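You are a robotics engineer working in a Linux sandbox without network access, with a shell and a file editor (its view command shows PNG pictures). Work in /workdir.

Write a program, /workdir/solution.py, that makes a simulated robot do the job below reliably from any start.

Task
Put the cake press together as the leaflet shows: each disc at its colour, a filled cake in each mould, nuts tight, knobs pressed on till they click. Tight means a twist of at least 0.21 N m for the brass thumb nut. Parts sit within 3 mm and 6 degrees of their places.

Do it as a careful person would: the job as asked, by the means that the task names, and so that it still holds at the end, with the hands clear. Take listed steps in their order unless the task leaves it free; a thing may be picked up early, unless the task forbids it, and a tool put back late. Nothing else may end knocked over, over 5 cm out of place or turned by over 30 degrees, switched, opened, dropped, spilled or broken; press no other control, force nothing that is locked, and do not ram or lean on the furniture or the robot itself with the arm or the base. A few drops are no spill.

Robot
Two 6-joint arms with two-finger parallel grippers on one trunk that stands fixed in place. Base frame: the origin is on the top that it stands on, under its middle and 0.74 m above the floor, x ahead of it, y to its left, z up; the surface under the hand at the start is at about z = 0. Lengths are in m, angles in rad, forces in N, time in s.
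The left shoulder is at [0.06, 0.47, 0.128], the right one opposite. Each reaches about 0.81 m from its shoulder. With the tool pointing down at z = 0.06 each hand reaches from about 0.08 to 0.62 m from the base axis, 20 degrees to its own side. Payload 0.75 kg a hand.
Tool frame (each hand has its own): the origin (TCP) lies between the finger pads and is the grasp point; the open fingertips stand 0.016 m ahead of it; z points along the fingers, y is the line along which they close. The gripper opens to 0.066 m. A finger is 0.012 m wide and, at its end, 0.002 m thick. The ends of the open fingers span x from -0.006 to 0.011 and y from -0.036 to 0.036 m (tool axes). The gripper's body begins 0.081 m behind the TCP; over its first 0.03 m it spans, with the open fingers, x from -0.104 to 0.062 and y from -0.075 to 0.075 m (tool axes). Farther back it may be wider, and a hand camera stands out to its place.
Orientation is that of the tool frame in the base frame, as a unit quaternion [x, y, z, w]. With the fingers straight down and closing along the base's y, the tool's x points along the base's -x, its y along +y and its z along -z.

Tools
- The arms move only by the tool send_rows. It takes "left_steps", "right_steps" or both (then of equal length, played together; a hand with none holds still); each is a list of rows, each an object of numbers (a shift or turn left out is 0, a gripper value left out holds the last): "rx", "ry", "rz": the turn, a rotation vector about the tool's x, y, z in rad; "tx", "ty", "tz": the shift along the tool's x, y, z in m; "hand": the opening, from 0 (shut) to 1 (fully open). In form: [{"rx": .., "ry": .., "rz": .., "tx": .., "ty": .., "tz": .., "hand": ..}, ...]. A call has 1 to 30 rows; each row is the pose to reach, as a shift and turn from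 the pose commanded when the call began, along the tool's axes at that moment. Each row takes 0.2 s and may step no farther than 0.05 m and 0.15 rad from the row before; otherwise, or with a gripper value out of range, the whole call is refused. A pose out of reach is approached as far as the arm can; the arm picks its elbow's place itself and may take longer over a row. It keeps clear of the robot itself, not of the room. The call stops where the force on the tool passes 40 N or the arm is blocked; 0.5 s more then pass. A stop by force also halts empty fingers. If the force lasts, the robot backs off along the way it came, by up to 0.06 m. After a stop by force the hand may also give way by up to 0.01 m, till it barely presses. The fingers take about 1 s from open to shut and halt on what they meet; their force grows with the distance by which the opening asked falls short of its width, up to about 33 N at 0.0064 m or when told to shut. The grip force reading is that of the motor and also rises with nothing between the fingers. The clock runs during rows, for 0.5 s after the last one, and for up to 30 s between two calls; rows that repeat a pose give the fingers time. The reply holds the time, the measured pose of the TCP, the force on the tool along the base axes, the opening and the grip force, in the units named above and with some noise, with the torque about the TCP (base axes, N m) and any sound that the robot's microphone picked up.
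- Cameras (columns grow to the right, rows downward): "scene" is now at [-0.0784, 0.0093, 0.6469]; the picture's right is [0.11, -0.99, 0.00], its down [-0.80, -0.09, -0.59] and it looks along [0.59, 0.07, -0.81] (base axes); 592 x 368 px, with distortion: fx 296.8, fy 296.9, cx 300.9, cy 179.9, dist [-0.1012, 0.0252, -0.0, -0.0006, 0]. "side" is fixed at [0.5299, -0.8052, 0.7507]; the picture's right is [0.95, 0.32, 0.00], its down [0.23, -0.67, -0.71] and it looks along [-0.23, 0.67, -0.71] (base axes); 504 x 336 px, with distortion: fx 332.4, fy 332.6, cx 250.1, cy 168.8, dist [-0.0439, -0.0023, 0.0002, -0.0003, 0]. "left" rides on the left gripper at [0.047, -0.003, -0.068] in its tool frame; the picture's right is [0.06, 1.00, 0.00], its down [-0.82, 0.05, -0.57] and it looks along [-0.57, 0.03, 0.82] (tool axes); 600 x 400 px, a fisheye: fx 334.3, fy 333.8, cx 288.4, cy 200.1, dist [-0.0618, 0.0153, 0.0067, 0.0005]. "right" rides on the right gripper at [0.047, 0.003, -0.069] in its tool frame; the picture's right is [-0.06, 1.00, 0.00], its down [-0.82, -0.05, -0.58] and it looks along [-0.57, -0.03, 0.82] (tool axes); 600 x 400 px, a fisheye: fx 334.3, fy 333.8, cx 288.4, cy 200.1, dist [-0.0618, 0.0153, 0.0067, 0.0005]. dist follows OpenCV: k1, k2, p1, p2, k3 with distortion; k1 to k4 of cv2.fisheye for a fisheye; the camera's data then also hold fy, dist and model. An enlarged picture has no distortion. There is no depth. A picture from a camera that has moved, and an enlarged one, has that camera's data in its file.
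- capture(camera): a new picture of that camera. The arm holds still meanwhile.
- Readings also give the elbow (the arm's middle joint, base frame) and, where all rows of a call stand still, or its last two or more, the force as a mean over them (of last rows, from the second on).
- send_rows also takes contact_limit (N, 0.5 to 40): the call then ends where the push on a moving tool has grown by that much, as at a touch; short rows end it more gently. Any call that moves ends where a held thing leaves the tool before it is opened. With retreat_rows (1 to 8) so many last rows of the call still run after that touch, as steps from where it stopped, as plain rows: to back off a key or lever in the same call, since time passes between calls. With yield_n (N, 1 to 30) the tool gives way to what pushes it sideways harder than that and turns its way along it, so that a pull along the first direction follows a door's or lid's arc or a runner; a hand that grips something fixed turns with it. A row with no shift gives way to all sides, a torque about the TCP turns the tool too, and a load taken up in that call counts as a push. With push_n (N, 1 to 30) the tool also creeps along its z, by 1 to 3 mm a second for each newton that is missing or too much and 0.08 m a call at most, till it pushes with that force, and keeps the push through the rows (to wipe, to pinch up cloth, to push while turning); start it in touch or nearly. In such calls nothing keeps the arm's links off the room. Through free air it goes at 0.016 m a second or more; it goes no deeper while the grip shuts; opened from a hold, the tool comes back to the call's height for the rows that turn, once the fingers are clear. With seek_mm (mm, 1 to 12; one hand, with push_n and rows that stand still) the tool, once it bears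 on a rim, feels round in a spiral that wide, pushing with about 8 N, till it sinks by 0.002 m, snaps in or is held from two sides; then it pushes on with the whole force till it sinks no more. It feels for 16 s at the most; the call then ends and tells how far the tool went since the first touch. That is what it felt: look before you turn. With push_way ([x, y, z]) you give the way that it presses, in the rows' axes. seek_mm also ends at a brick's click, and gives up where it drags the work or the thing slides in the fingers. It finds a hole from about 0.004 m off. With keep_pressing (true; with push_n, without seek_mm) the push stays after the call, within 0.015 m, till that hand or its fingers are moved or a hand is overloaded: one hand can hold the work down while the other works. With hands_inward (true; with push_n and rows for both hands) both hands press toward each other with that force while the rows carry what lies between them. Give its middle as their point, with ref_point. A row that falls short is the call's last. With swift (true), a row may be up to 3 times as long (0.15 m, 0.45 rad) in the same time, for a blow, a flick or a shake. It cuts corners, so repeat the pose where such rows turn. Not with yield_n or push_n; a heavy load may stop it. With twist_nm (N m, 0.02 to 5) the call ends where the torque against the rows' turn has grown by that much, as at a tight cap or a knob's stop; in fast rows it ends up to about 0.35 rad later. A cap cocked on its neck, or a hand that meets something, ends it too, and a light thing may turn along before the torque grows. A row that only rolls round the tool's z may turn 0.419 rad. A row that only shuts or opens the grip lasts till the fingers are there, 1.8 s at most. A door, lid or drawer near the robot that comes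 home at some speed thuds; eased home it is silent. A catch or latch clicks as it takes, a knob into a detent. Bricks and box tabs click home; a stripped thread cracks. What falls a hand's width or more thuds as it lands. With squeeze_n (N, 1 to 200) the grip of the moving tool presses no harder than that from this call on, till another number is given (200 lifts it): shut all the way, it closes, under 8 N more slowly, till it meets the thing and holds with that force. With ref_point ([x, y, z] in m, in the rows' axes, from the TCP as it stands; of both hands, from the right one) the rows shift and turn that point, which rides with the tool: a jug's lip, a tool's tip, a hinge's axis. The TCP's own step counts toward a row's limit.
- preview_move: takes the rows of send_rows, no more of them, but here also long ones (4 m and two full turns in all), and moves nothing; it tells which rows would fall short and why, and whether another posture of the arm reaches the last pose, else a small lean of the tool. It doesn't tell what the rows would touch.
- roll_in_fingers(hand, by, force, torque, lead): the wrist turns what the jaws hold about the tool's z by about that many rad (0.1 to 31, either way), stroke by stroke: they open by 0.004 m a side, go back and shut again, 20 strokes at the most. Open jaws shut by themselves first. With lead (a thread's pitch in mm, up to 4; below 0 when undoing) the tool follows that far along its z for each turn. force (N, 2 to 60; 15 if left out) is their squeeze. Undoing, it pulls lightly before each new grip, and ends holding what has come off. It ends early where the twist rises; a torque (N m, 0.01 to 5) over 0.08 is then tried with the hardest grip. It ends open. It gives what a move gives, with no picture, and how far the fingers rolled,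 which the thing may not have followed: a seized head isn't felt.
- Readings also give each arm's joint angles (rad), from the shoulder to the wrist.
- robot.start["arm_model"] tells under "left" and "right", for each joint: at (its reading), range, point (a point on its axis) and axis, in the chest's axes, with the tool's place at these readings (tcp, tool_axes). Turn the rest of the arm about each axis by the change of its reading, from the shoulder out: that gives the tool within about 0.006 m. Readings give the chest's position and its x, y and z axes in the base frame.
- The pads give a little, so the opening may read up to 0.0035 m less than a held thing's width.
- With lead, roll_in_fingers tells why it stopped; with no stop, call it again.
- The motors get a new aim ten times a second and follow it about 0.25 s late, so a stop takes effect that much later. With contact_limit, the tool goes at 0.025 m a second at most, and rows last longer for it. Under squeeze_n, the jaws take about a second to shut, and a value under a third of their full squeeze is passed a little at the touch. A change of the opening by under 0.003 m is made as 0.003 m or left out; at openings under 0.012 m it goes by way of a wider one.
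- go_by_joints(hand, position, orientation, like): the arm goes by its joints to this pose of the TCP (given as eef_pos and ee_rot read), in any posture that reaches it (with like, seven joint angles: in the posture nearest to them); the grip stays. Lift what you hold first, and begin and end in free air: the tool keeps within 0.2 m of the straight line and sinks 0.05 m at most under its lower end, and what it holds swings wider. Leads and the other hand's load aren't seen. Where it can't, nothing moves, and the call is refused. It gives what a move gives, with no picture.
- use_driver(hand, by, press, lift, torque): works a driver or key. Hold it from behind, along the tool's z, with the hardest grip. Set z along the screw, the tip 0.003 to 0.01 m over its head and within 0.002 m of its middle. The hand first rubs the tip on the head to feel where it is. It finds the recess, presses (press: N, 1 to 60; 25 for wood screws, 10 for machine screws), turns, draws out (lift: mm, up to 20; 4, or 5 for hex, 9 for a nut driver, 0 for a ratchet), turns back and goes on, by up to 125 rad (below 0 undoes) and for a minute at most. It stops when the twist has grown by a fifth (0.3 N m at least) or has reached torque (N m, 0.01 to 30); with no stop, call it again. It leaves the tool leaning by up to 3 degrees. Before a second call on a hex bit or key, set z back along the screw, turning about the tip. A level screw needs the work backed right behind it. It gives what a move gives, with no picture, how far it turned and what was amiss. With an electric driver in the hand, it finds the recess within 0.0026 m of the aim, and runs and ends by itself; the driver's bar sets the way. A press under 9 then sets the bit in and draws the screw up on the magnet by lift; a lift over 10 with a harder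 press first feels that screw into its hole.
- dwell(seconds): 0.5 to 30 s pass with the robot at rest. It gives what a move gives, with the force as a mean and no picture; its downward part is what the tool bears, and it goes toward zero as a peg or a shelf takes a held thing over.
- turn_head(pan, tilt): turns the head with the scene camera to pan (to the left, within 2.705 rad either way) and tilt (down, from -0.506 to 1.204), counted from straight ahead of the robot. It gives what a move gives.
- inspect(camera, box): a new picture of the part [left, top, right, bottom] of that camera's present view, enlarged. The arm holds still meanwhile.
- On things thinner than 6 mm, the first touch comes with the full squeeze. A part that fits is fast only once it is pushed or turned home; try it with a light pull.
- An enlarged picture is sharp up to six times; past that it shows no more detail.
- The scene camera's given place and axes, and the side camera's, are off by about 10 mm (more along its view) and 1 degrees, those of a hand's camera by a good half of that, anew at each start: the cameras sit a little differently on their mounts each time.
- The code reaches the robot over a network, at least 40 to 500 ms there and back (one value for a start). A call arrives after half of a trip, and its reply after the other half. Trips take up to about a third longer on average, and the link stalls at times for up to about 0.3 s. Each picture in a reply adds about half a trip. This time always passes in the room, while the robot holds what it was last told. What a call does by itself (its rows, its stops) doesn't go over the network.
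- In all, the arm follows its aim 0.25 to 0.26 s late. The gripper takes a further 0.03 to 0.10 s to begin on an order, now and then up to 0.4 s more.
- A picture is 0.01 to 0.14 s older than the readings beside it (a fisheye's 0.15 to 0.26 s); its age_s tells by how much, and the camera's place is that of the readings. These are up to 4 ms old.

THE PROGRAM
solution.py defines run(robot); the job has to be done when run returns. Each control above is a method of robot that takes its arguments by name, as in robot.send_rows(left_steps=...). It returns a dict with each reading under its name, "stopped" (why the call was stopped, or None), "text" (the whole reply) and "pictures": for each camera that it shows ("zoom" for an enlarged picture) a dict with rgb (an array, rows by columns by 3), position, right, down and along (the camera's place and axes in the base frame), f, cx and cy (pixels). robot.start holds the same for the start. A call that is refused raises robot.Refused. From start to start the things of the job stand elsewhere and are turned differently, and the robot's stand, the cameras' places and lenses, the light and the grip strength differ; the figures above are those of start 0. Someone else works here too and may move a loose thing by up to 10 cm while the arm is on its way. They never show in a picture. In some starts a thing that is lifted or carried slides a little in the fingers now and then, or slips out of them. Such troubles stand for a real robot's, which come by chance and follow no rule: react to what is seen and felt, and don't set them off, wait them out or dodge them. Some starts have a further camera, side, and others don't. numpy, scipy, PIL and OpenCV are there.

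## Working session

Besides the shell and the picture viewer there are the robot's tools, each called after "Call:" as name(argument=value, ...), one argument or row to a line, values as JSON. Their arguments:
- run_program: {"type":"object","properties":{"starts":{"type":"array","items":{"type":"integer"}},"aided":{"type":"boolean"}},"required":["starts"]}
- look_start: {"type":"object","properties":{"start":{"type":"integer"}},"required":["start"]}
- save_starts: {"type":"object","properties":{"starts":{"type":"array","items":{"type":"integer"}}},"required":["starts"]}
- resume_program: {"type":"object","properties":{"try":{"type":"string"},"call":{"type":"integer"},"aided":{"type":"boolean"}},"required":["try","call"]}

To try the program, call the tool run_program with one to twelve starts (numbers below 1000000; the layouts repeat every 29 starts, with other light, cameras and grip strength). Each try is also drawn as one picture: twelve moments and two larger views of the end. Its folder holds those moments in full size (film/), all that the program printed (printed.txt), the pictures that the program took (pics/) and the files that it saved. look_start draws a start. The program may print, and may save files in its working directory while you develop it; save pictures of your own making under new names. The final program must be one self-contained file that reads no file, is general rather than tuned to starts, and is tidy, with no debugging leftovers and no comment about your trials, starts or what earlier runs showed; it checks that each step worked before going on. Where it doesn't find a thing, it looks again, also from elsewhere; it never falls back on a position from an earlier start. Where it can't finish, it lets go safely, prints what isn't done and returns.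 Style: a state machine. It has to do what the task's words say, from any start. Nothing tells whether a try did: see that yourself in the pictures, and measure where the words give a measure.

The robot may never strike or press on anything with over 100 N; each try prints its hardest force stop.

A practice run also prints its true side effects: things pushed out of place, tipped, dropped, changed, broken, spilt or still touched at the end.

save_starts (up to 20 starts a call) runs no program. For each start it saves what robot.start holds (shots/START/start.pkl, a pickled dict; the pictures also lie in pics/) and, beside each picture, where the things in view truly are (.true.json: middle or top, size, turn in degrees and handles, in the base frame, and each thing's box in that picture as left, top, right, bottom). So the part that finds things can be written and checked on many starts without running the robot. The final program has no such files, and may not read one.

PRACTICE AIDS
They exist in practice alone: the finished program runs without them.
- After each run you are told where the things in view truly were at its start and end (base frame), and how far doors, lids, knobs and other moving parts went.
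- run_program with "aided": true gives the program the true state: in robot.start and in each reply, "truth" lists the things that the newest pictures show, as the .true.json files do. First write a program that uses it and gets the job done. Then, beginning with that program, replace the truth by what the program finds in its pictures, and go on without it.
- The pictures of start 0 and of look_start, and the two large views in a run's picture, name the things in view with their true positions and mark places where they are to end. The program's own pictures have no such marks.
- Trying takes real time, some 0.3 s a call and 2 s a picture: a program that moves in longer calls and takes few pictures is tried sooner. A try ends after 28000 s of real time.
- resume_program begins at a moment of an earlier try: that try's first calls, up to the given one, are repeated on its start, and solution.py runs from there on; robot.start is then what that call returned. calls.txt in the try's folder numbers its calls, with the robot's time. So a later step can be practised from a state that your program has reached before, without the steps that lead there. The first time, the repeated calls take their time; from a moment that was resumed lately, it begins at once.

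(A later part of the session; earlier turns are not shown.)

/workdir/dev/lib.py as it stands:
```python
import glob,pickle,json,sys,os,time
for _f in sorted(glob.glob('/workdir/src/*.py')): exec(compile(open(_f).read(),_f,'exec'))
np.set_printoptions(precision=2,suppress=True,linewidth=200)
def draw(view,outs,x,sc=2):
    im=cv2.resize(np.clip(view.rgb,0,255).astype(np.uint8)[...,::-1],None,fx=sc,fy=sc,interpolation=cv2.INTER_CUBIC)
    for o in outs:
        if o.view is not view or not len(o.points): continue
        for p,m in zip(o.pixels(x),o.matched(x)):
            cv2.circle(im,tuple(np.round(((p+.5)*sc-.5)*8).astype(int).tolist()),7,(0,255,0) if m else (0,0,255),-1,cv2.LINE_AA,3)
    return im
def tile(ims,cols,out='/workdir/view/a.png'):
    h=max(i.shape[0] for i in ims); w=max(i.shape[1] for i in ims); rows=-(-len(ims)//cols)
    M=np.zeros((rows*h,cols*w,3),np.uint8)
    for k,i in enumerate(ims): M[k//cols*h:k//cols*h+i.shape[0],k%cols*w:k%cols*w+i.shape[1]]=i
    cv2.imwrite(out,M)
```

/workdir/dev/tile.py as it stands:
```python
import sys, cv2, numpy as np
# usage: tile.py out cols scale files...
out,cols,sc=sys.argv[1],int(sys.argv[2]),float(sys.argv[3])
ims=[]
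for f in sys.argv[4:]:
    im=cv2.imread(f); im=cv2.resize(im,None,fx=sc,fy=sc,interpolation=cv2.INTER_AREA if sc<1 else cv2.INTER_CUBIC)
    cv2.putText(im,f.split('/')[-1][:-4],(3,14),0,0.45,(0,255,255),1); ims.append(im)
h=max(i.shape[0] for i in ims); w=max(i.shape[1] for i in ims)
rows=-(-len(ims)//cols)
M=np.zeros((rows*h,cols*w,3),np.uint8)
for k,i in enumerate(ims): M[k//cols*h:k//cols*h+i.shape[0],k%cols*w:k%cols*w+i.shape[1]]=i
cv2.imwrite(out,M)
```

```bash
cd /workdir; python3 dev/fric2.py 008; python3 dev/tile.py view/a.png 3 1 runs/008_start13/pics/004_scene.png runs/008_start13/pics/01[1246]_zoom.png runs/008_start21/pics/015_zoom.png
```

```text
008_start13 left centre [-0.4 -2.6  1.4 -2.6 -0.3  2.2] play [-1.4  1.1 -1.  -1.7 -2.6 -0.8]
008_start13 right centre [-1.  -3.6  0.5 -0.3  1.2  0.7] play [-0.8 -1.4 -2.4 -1.1 -1.5 -0.4]
008_start21 left centre [ 0.6 -2.4  2.2 -3.1 -2.1  0.6] play [-1.5  0.9 -3.6 -0.2 -3.   3.2]
008_start21 right centre [-0.4 -1.3 -3.5  0.2  1.7 -0.9] play [-0.9  0.7  0.8  0.1  1.3  1.9]
008_start9 left centre [-0.8 -0.4 -1.8  0.5  0.5  0.2] play [-2.  -0.7 -3.3  0.5 -2.4  1.6]
008_start9 right centre [-0.9 -1.4 -2.1  1.1  1.5  0.1] play [-2.  -0.8 -2.2 -4.8  2.2 -0.8]
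0 0 [0.8 0.8 1.  2.3 3.3 2.5] mean [-0.   0.  -0.3  0.3  1.1 -0.3] ok 0.17
0 1 [0.6 0.6 0.9 2.4 3.5 2.5] mean [ 0.1 -0.   0.1  0.2  0.  -0.3] ok 0.24
0 2 [0.5 0.5 1.  2.6 3.3 3. ] mean [-0.1  0.  -0.3 -0.2  1.1 -0.1] ok 0.36
0 3 [0.6 0.4 1.1 2.4 3.8 2.4] mean [-0.   0.   0.1 -0.3  0.8  0.1] ok 0.33
0 4 [0.6 0.6 0.7 2.4 3.3 2.7] mean [ 0.1 -0.  -0.2 -0.2 -0.2  0.5] ok 0.40
0 5 [0.5 0.4 0.8 2.1 3.1 2.9] mean [ 0.1 -0.1  0.  -0.3  0.6  0.5] ok 0.50
1 0 [0.7 0.6 1.3 2.  3.4 2.8] mean [-0.1  0.2 -0.3  0.3  1.8  0.1] ok 0.10
1 1 [0.5 0.5 1.  2.3 3.3 2.8] mean [0.1 0.  0.3 0.3 0.8 0.3] ok 0.33
1 2 [0.6 0.5 0.9 2.8 3.7 2.9] mean [ 0.   0.1 -0.  -0.1  0.6 -0. ] ok 0.36
1 3 [0.6 0.5 0.9 2.2 3.7 2.5] mean [-0.   0.1 -0.1  0.1  0.4 -0.2] ok 0.43
1 4 [0.7 0.5 0.8 2.3 3.8 2.9] mean [-0.1  0.1 -0.2  0.2  1.  -0.4] ok 0.33
1 5 [0.6 0.5 0.9 2.4 3.4 2.9] mean [-0.1 -0.1  0.1 -0.1 -0.3  0.5] ok 0.31
0 0.0->0.0+-0.7(141) 0.8->1.1+-1.3(107) 1.4->1.4+-1.4(112) 2.6->2.8+-1.7(53) 4.5->3.8+-2.4(7)
1 0.0->-0.2+-0.7(156) 0.9->1.1+-1.6(29) 1.5->1.5+-1.8(109) 2.7->3.3+-2.3(92) 5.2->3.2+-2.7(34)
2 0.0->-0.2+-1.2(92) 0.9->2.3+-2.4(25) 1.4->2.5+-3.0(85) 2.9->3.1+-2.8(122) 6.4->5.4+-4.7(96)
3 0.0->-0.1+-1.7(318) 1.6->2.3+-2.6(39) 2.7->4.2+-4.0(20) 5.4->4.7+-3.0(43)
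4 0.0->-0.0+-2.1(141) 1.6->2.2+-2.6(52) 2.9->3.3+-2.8(128) 6.0->5.4+-4.0(99)
5 0.0->-0.0+-2.3(294) 2.8->2.8+-2.6(71) 6.3->5.7+-4.6(55)[ WARN:0@0.008] global loadsave.cpp:275 findDecoder imread_('runs/008_start13/pics/004_scene.png'): can't open/read file: check file path/integrity
Traceback (most recent call last):
  File "/workdir/dev/tile.py", line 6, in <module>
    im=cv2.imread(f); im=cv2.resize(im,None,fx=sc,fy=sc,interpolation=cv2.INTER_AREA if sc<1 else cv2.INTER_CUBIC)
                         ~~~~~~~~~~^^^^^^^^^^^^^^^^^^^^^^^^^^^^^^^^^^^^^^^^^^^^^^^^^^^^^^^^^^^^^^^^^^^^^^^^^^^^^^^
cv2.error: OpenCV(4.12.0) /io/opencv/modules/imgproc/src/resize.cpp:4208: error: (-215:Assertion failed) !ssize.empty() in function 'resize'
```

View /workdir/view/a.png

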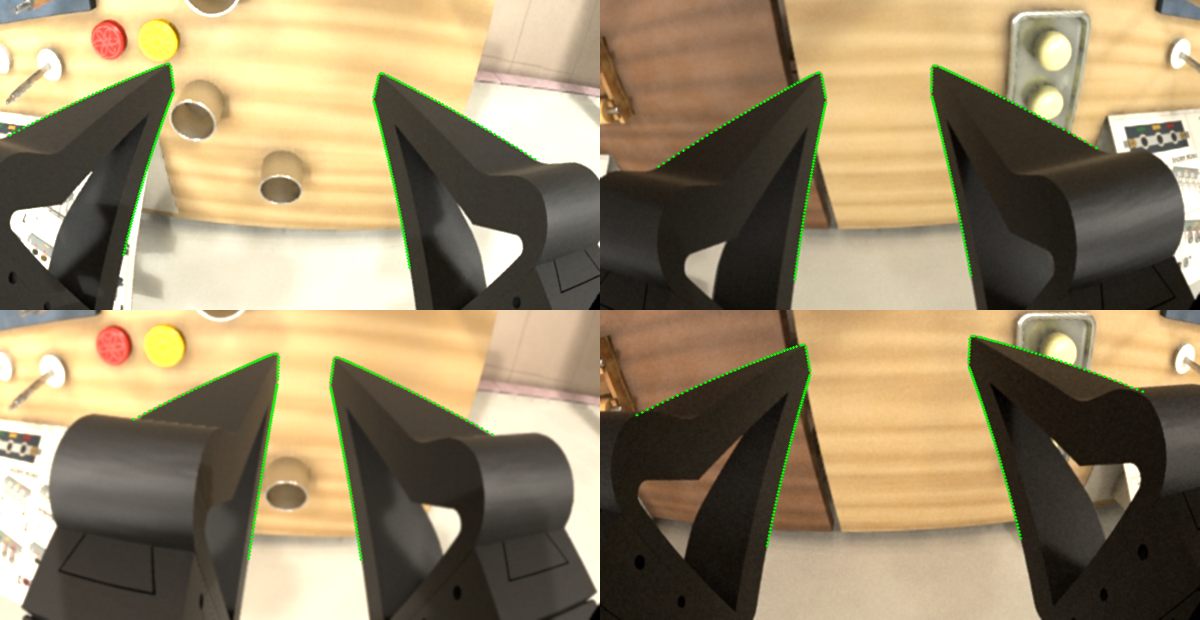

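```bash
cd /workdir; python3 dev/tile.py view/a.png 3 1 $(ls runs/008_start13/pics/*.png | grep -v /000 | sed -n '1p;8,9p;11,13p')
```

```text
(no output)
```

View /workdir/view/a.png

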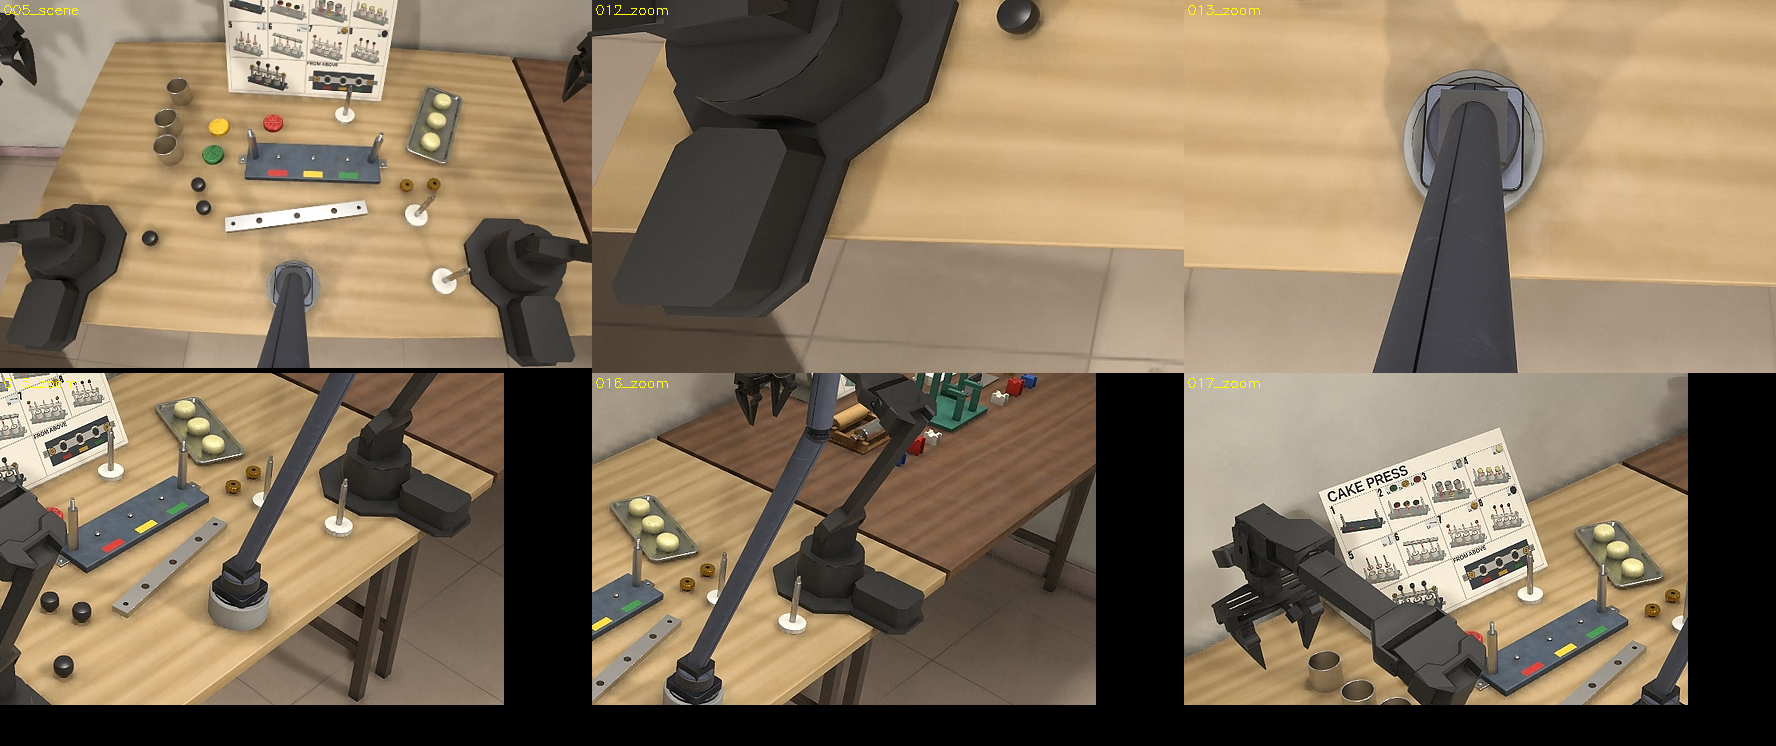

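```bash
cd /workdir; ls; wc -l src/* dev/*.py
```

```text
dev
pics
runs
shots
solution.py
src
start0
view
   10 src/00_head.py
   76 src/10_geometry.py
  115 src/20_shapes.py
  156 src/30_vision.py
   65 src/40_arm.py
   47 dev/cal1.py
   10 dev/cal2.py
   19 dev/cal3.py
   25 dev/dims.py
   20 dev/dims1.py
   44 dev/dims2.py
   23 dev/fric1.py
   21 dev/fric2.py
   29 dev/grip1.py
   37 dev/grip2.py
   38 dev/kin.py
   15 dev/lib.py
   13 dev/montage.py
   12 dev/tile.py
  775 total
```

```bash
cd /workdir; cat src/00_head.py src/10_geometry.py src/20_shapes.py src/30_vision.py src/40_arm.py
```

```text
"""Assembles the cake press with two arms."""

import itertools
from dataclasses import dataclass, field

import cv2
import numpy as np
from scipy.optimize import least_squares
from scipy.spatial.transform import Rotation

# ---------------------------------------------------------------------------
# Rigid motions
# ---------------------------------------------------------------------------

MM = 0.001
DEG = np.pi / 180
UP = np.array([0.0, 0.0, 1.0])


def rotation(vector):
    """The rotation matrix of a rotation vector."""
    return cv2.Rodrigues(np.asarray(vector, float))[0]


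def rotation_vector(matrix):
    return Rotation.from_matrix(matrix).as_rotvec()


def pose(matrix=None, place=None):
    result = np.eye(4)
    if matrix is not None:
        result[:3, :3] = matrix
    if place is not None:
        result[:3, 3] = place
    return result


def upright(x, y, z=0.0, yaw=0.0):
    return pose(rotation([0, 0, yaw]), [x, y, z])


def inverse(frame):
    return pose(frame[:3, :3].T, -frame[:3, :3].T @ frame[:3, 3])


def apply(frame, points):
    return np.asarray(points, float) @ frame[:3, :3].T + frame[:3, 3]


def shifted(frame, shift):
    return pose(frame[:3, :3], frame[:3, 3] + shift)


def nudged(frame, twist):
    """The frame shifted by twist[:3] and turned about its own origin by twist[3:]."""
    return pose(rotation(twist[3:]) @ frame[:3, :3], frame[:3, 3] + twist[:3])


def difference(frame, reference):
    """The twist that nudges the reference into the frame."""
    turn = rotation_vector(frame[:3, :3] @ reference[:3, :3].T)
    return np.r_[frame[:3, 3] - reference[:3, 3], turn]


def length(vectors):
    return np.linalg.norm(vectors, axis=-1)


def unit(vectors):
    vectors = np.asarray(vectors, float)
    return vectors / np.maximum(length(vectors)[..., None], 1e-12)


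def wrapped(angle):
    return (angle + np.pi) % (2 * np.pi) - np.pi


def yaw_of(frame):
    return float(np.arctan2(frame[1, 0], frame[0, 0]))


def lean_of(frame):
    """The angle between the frame's z axis and the vertical."""
    return float(np.arccos(np.clip(frame[2, 2], -1, 1)))


# ---------------------------------------------------------------------------
# Shapes of the parts
# ---------------------------------------------------------------------------

class Shape:
    """A part as the edges that a camera sees of it and the solids that it fills.

    Sizes are given in millimetres, in a frame whose origin is the middle of the underside.
    """

    def __init__(self, spacing=2.0):
        self.spacing = spacing
        self.points = np.zeros((0, 3))
        self.tangents = np.zeros((0, 3))
        self.walls = []
        self.cylinders = []
        self.boxes = []

    def _add(self, points, tangents):
        self.points = np.vstack([self.points, points * MM])
        self.tangents = np.vstack([self.tangents, tangents])
        return self

    def circle(self, radius, z, at=(0, 0)):
        count = max(12, int(2 * np.pi * radius / self.spacing))
        angle = np.arange(count) * 2 * np.pi / count
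        cos, sin = np.cos(angle), np.sin(angle)
        points = np.c_[at[0] + radius * cos, at[1] + radius * sin, np.full(count, z)]
        return self._add(points, np.c_[-sin, cos, np.zeros(count)])

    def line(self, start, end, spacing=None):
        start, end = np.array(start, float), np.array(end, float)
        count = max(2, int(length(end - start) / (spacing or self.spacing)) - 1)
        share = (np.arange(count)[:, None] + 1) / (count + 1)
        return self._add(start + share * (end - start), np.tile(unit(end - start), (count, 1)))

    def rectangle(self, xs, ys, z, spacing=None):
        corners = [(xs[0], ys[0], z), (xs[1], ys[0], z), (xs[1], ys[1], z), (xs[0], ys[1], z)]
        for index in range(4):
            self.line(corners[index - 1], corners[index], spacing)
        return self

    def cylinder(self, radius, low, high, at=(0, 0), bore=0.0, outlined=True):
        self.cylinders.append(np.array([at[0], at[1], radius, low, high, bore]) * MM)
        if outlined:
            self.walls.append(np.array([at[0], at[1], radius, low, high]) * MM)
        return self

    def box(self, xs, ys, zs):
        self.boxes.append(np.array([xs, ys, zs], float).T * MM)
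        return self

    def outline(self, eye):
        """Points on the edges and silhouettes seen from the eye, and the tangents there."""
        points, tangents = [self.points], [self.tangents]
        for x, y, radius, low, high in self.walls:
            distance = np.hypot(eye[0] - x, eye[1] - y)
            if distance < 1.2 * radius:
                continue
            count = max(1, int((high - low) / (self.spacing * MM)) - 1)
            heights = low + (np.arange(count) + 1) / (count + 1) * (high - low)
            for side in (-1, 1):
                angle = np.arctan2(eye[1] - y, eye[0] - x) + side * np.arccos(radius / distance)
                foot = [x + radius * np.cos(angle), y + radius * np.sin(angle), 0]
                points.append(foot + heights[:, None] * UP)
                tangents.append(np.tile(side * UP, (count, 1)))
        points, tangents = np.vstack(points), np.vstack(tangents)
        seen = ~self.hides(eye, points, -0.15 * MM)
        return points[seen], tangents[seen]

    def hides(self, eye, points, margin):
        """Which points the solids, grown by the margin, hide from the eye."""
        way = points - eye
        way[np.abs(way) < 1e-9] = 1e-9
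        hidden = np.zeros(len(points), bool)
        skin = 0.15 * MM
        for x, y, radius, low, high, bore in self.cylinders:
            ends = (np.array([[low + skin], [high - skin]]) - eye[2]) / way[:, 2]
            enter, leave = circle_crossings(eye[:2] - (x, y), way[:, :2], radius + margin)
            enter = np.maximum(np.maximum(enter, ends.min(0)), 0)
            leave = np.minimum(np.minimum(leave, ends.max(0)), 1)
            inside = enter < leave
            if bore:
                first, last = circle_crossings(eye[:2] - (x, y), way[:, :2], bore - margin)
                inside &= (enter < first) | (leave > last)
            hidden |= inside
        for box in self.boxes:
            grown = box + np.array([[-1], [1]]) * [margin, margin, -skin]
            ends = (grown[:, None] - eye) / way
            hidden |= np.maximum(ends.min(0).max(1), 0) < np.minimum(ends.max(0).min(1), 1)
        return hidden

    def distance(self, points):
        """How far each point is from the solids, counting bores as filled."""
        nearest = np.full(points.shape[:-1], np.inf)
        for x, y, radius, low, high, _ in self.cylinders:
            across = np.hypot(points[..., 0] - x, points[..., 1] - y) - radius
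            along = np.maximum(low - points[..., 2], points[..., 2] - high)
            outside = np.hypot(np.maximum(across, 0), np.maximum(along, 0))
            nearest = np.minimum(nearest, outside + np.minimum(np.maximum(across, along), 0))
        for box in self.boxes:
            excess = np.maximum(box[0] - points, points - box[1])
            outside = length(np.maximum(excess, 0))
            nearest = np.minimum(nearest, outside + np.minimum(excess.max(-1), 0))
        return nearest


def circle_crossings(start, ways, radius):
    """Where lines from one start enter and leave a circle about the origin."""
    square = (ways ** 2).sum(1)
    middle = -(ways @ start) / square
    half = np.sqrt(np.maximum(middle ** 2 - (start @ start - radius ** 2) / square, 0))
    return middle - half, middle + half


# ---------------------------------------------------------------------------
# Pictures, and fitting shapes to the edges in them
# ---------------------------------------------------------------------------

class View:
    """A picture with its lens; given is the camera's pose as the robot reports it."""

    def __init__(self, picture):
        self.rgb = cv2.GaussianBlur(np.asarray(picture["rgb"], np.float32), (0, 0), 0.7)
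        self.size = np.array(self.rgb.shape[1::-1])
        self.focal = np.array([picture["f"], picture.get("fy", picture["f"])])
        self.centre = np.array([picture["cx"], picture["cy"]])
        self.model = picture.get("model")
        self.dist = np.array(picture.get("dist", np.zeros(5)), float)
        axes = np.array([picture["right"], picture["down"], picture["along"]]).T
        self.given = pose(Rotation.from_matrix(axes).as_matrix(), picture["position"])
        self.blocked = np.zeros(self.rgb.shape[:2], bool)
        self._directions = {}

    def pixels(self, points):
        """Where points of the camera's frame lie in the picture."""
        x, y, z = np.moveaxis(points, -1, 0)
        k = self.dist
        if self.model == "fisheye":
            radius = np.maximum(np.hypot(x, y), 1e-12)
            angle = np.minimum(np.arctan2(radius, z), 1.5)
            scale = angle * np.polyval([k[3], k[2], k[1], k[0], 1], angle ** 2) / radius
            x, y = x * scale, y * scale
        else:
            x, y = x / np.maximum(z, 1e-3), y / np.maximum(z, 1e-3)
            if self.model:
                square = np.minimum(x * x + y * y, 4.0)
                scale = np.polyval([k[4], k[1], k[0], 1], square)
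                x, y = (x * scale + 2 * k[2] * x * y + k[3] * (square + 2 * x * x),
                        y * scale + 2 * k[3] * x * y + k[2] * (square + 2 * y * y))
        return np.stack([x, y], -1) * self.focal + self.centre

    def rays(self, pixels):
        """The directions, in the camera's frame, in which pixels look."""
        flat = (np.asarray(pixels, float).reshape(-1, 2) - self.centre) / self.focal
        if self.model == "fisheye":
            radius = angle = length(flat)
            for _ in range(8):
                angle = radius / np.polyval([*self.dist[::-1], 1], angle ** 2)
            return np.c_[unit(flat) * np.sin(angle)[:, None], np.cos(angle)]
        if self.model:
            flat = cv2.undistortPointsIter(flat[:, None], np.eye(3), self.dist, None, None,
                                           (cv2.TERM_CRITERIA_COUNT, 30, 0))[:, 0]
        return unit(np.c_[flat, np.ones(len(flat))])

    def shows(self, pixels, border=3):
        """Which pixels are in the picture and not covered by the robot."""
        inside = ((pixels > border) & (pixels < self.size - 1 - border)).all(-1)
        spots = np.clip(np.round(pixels), 0, self.size - 1).astype(int)
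        return inside & ~self.blocked[spots[..., 1], spots[..., 0]]

    def directions(self, blur):
        if blur not in self._directions:
            field = edge_directions(self.rgb)
            field[self.blocked] = 0
            self._directions[blur] = cv2.GaussianBlur(field, (0, 0), blur)
        return self._directions[blur]

    def edges_near(self, pixels, normals, reach):
        """For each pixel, the offset along its normal to the best edge, and that edge's weight."""
        steps = np.arange(-np.ceil(reach) - 1, np.ceil(reach) + 1.1, 0.5)
        line = pixels[:, None] + steps[:, None] * normals[:, None]
        aside = (normals[:, ::-1] * (1, -1))[:, None]
        left, middle, right = (sample(self.rgb, line + side * aside) for side in (-1, 0, 1))
        profile = (left + middle + right) / 3
        across = length(profile[:, 2:] - profile[:, :-2])
        along = length(right - left)[:, 2:-2] / 2
        before, peak, after = across[:, :-2], across[:, 1:-1], across[:, 2:]
        steps = steps[2:-2]
        is_edge = (peak >= before) & (peak > after) & (peak > 2.5) & (along < 0.6 * peak)
        merit = is_edge * np.sqrt(peak) * np.exp(-(steps / reach) ** 2)
        best = np.arange(len(pixels)), merit.argmax(1)
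        bend = np.minimum(before[best] - 2 * peak[best] + after[best], -1e-6)
        offset = steps[best[1]] + np.clip(0.25 * (before[best] - after[best]) / bend, -0.5, 0.5)
        return offset, is_edge[best] * peak[best] ** 2 / (peak[best] ** 2 + 36)


def sample(image, pixels):
    """The image's values at a two-dimensional array of pixels."""
    return cv2.remap(image, pixels.astype(np.float32), None, cv2.INTER_LINEAR)


def edge_directions(rgb, faint=4.0):
    """Cosine and sine of twice the direction across the edge at each pixel; small where faint."""
    dx = cv2.Sobel(rgb, cv2.CV_32F, 1, 0, scale=1 / 8)
    dy = cv2.Sobel(rgb, cv2.CV_32F, 0, 1, scale=1 / 8)
    xx, yy, xy = (dx * dx).sum(-1), (dy * dy).sum(-1), (dx * dy).sum(-1)
    return np.dstack([xx - yy, 2 * xy]) / (xx + yy + faint ** 2)[..., None]


class Outline:
    """The edges of a shape in one view; placing maps the unknowns to its pose before the camera."""

    def __init__(self, view, points, tangents, placing):
        self.view, self.points, self.tangents, self.placing = view, points, tangents, placing

    def pixels(self, unknowns):
        return self.view.pixels(apply(self.placing(unknowns), self.points))

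    def drawn(self, unknowns):
        """The outline's pixels and its normals there."""
        frame = self.placing(unknowns)
        pixels = self.view.pixels(apply(frame, self.points))
        ahead = self.view.pixels(apply(frame, self.points + 1e-5 * self.tangents))
        return pixels, unit(ahead - pixels)[:, ::-1] * (1, -1)

    def likeness(self, unknowns, trials, blur):
        """How well the outline runs along edges of the picture, for each trial of the unknowns."""
        _, normals = self.drawn(unknowns)
        doubled = np.c_[normals[:, 0] ** 2 - normals[:, 1] ** 2, 2 * normals.prod(1)]
        frames = np.array([self.placing(trial) for trial in trials])
        points = self.points @ frames[:, :3, :3].transpose(0, 2, 1) + frames[:, None, :3, 3]
        return (sample(self.view.directions(blur), self.view.pixels(points)) * doubled).sum((1, 2))

    def matched(self, unknowns, within=1.2):
        """Which of the outline's points have an edge of the picture at them."""
        offset, weight = self.view.edges_near(*self.drawn(unknowns), 2 * within)
        return (np.abs(offset) < within) & (weight > 0.2)


def fit(outlines, start, spread, reaches, mean=None):
    """Draws the outlines onto the edges near them, searching less far in each round.

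    spread holds the standard deviations of the unknowns about their mean.
    Returns the unknowns and their covariance.
    """
    unknowns = np.array(start, float)
    mean = np.zeros(len(unknowns)) if mean is None else mean
    prior = np.diag(np.asarray(spread, float) ** -2.0)
    information = prior
    outlines = [outline for outline in outlines if len(outline.points)]
    for reach in reaches if outlines else ():
        slopes, offsets, weights = [], [], []
        for outline in outlines:
            pixels, normals = outline.drawn(unknowns)
            offset, weight = outline.view.edges_near(pixels, normals, reach)
            moved = [outline.pixels(unknowns + step) for step in 1e-6 * np.eye(len(unknowns))]
            slopes.append(((np.array(moved) - pixels) * normals).sum(-1).T / 1e-6)
            offsets.append(offset)
            weights.append(weight * outline.view.shows(pixels))
        slopes, offsets, weights = np.vstack(slopes), np.hstack(offsets), np.hstack(weights)
        step = np.zeros(len(unknowns))
        for scale in np.array([1.0, 0.6, 0.4, 0.3, 0.3]) * reach:
            trust = weights / (1 + ((offsets - slopes @ step) / scale) ** 2) ** 2
            weighted = slopes.T * trust / max(1.0, reach / 2) ** 2
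            information = weighted @ slopes + prior
            step = np.linalg.solve(information, weighted @ offsets + prior @ (mean - unknowns))
        unknowns += step
    return unknowns, np.linalg.inv(information)


# ---------------------------------------------------------------------------
# The arms
# ---------------------------------------------------------------------------

UPPER_ARM = np.array([0.05955, 0.0, 0.3])
FOREARM = 0.3
HAND = 0.1997
REACH = 0.598
JOINT_LOW = np.array([-3.0, -1.75, 0.1, -3.0, 0.25, -2.98])
JOINT_HIGH = np.array([3.0, 1.19, 3.05, 3.0, 2.15, 2.98])
SIDEWAYS = np.array([0.0, 1.0, 0.0])
JOINT_AXES = np.array([UP, SIDEWAYS, SIDEWAYS, UP, SIDEWAYS, UP])
LINKS = np.array([0 * UP, UPPER_ARM, FOREARM * UP, 0 * UP, 0 * UP, HAND * UP])
SOFTNESS = np.array([8.0, 2.8, 1.4, 8.0, 7.0, 20.0]) * 1e-3       # rad for each N m
PLAY = np.array([3.5, 11.0, 9.0, 3.0, 4.0, 4.5]) * 1e-3            # rad lost to friction
PLAY_UNDER_LOAD = np.array([0.0, 1.2, 0.0, 0.0, 0.0, 0.0]) * 1e-3  # more rad for each N m
FULL_OPENING = 0.066
ROW_KEYS = ("tx", "ty", "tz", "rx", "ry", "rz")


def joint_frames(joints):
    """The frames of the six joints and of the tool, from the shoulder."""
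    frames, frame = [], np.eye(4)
    for angle, axis, link in zip(joints, JOINT_AXES, LINKS):
        frames.append(frame @ pose(rotation(angle * axis)))
        frame = frames[-1] @ pose(place=link)
    return np.array(frames + [frame])


def joints_at(tool):
    """The joint angles, elbow up, for a tool pose from the shoulder."""
    x, y, z = tool[:3, 3] - HAND * tool[:3, 2]
    upper, span = length(UPPER_ARM), np.sqrt(x * x + y * y + z * z)
    crook = np.arctan2(UPPER_ARM[0], UPPER_ARM[2])
    bend = np.arccos(np.clip((span ** 2 - upper ** 2 - FOREARM ** 2) / (2 * upper * FOREARM), -1, 1))
    raised = np.arctan2(FOREARM * np.sin(bend), upper + FOREARM * np.cos(bend))
    waist = np.arctan2(y, x)
    shoulder = np.arctan2(np.hypot(x, y), z) - raised - crook
    elbow = bend + crook
    rest = (rotation(waist * UP) @ rotation((shoulder + elbow) * SIDEWAYS)).T @ tool[:3, :3]
    return np.array([waist, shoulder, elbow, np.arctan2(rest[1, 2], rest[0, 2]),
                     np.arccos(np.clip(rest[2, 2], -1, 1)), np.arctan2(rest[2, 1], -rest[2, 0])])


def jacobian(joints):
    frames = joint_frames(joints)
    axes = np.einsum("nij,nj->ni", frames[:6, :3, :3], JOINT_AXES)
    return np.vstack([np.cross(axes, frames[6, :3, 3] - frames[:6, :3, 3]).T, axes.T])


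def gravity_torques(joints, load):
    """What the links' weight and a load at the tool (kg) ask of each joint."""
    frames = joint_frames(joints)
    places = frames[:, :3, 3]
    axes = np.einsum("nij,nj->ni", frames[:6, :3, :3], JOINT_AXES)
    masses = ((0.8, 0.7 * places[2], 2),
              (0.74, places[2] + 0.63 * (places[4] - places[2]), 3),
              (0.9, apply(frames[6], [-0.012, 0, -0.1]), 6),
              (load, places[6], 6))
    torques = np.zeros(6)
    for mass, centre, count in masses:
        torques[:count] -= 9.81 * mass * np.cross(axes, centre - places[:6])[:count, 2]
    return torques
```

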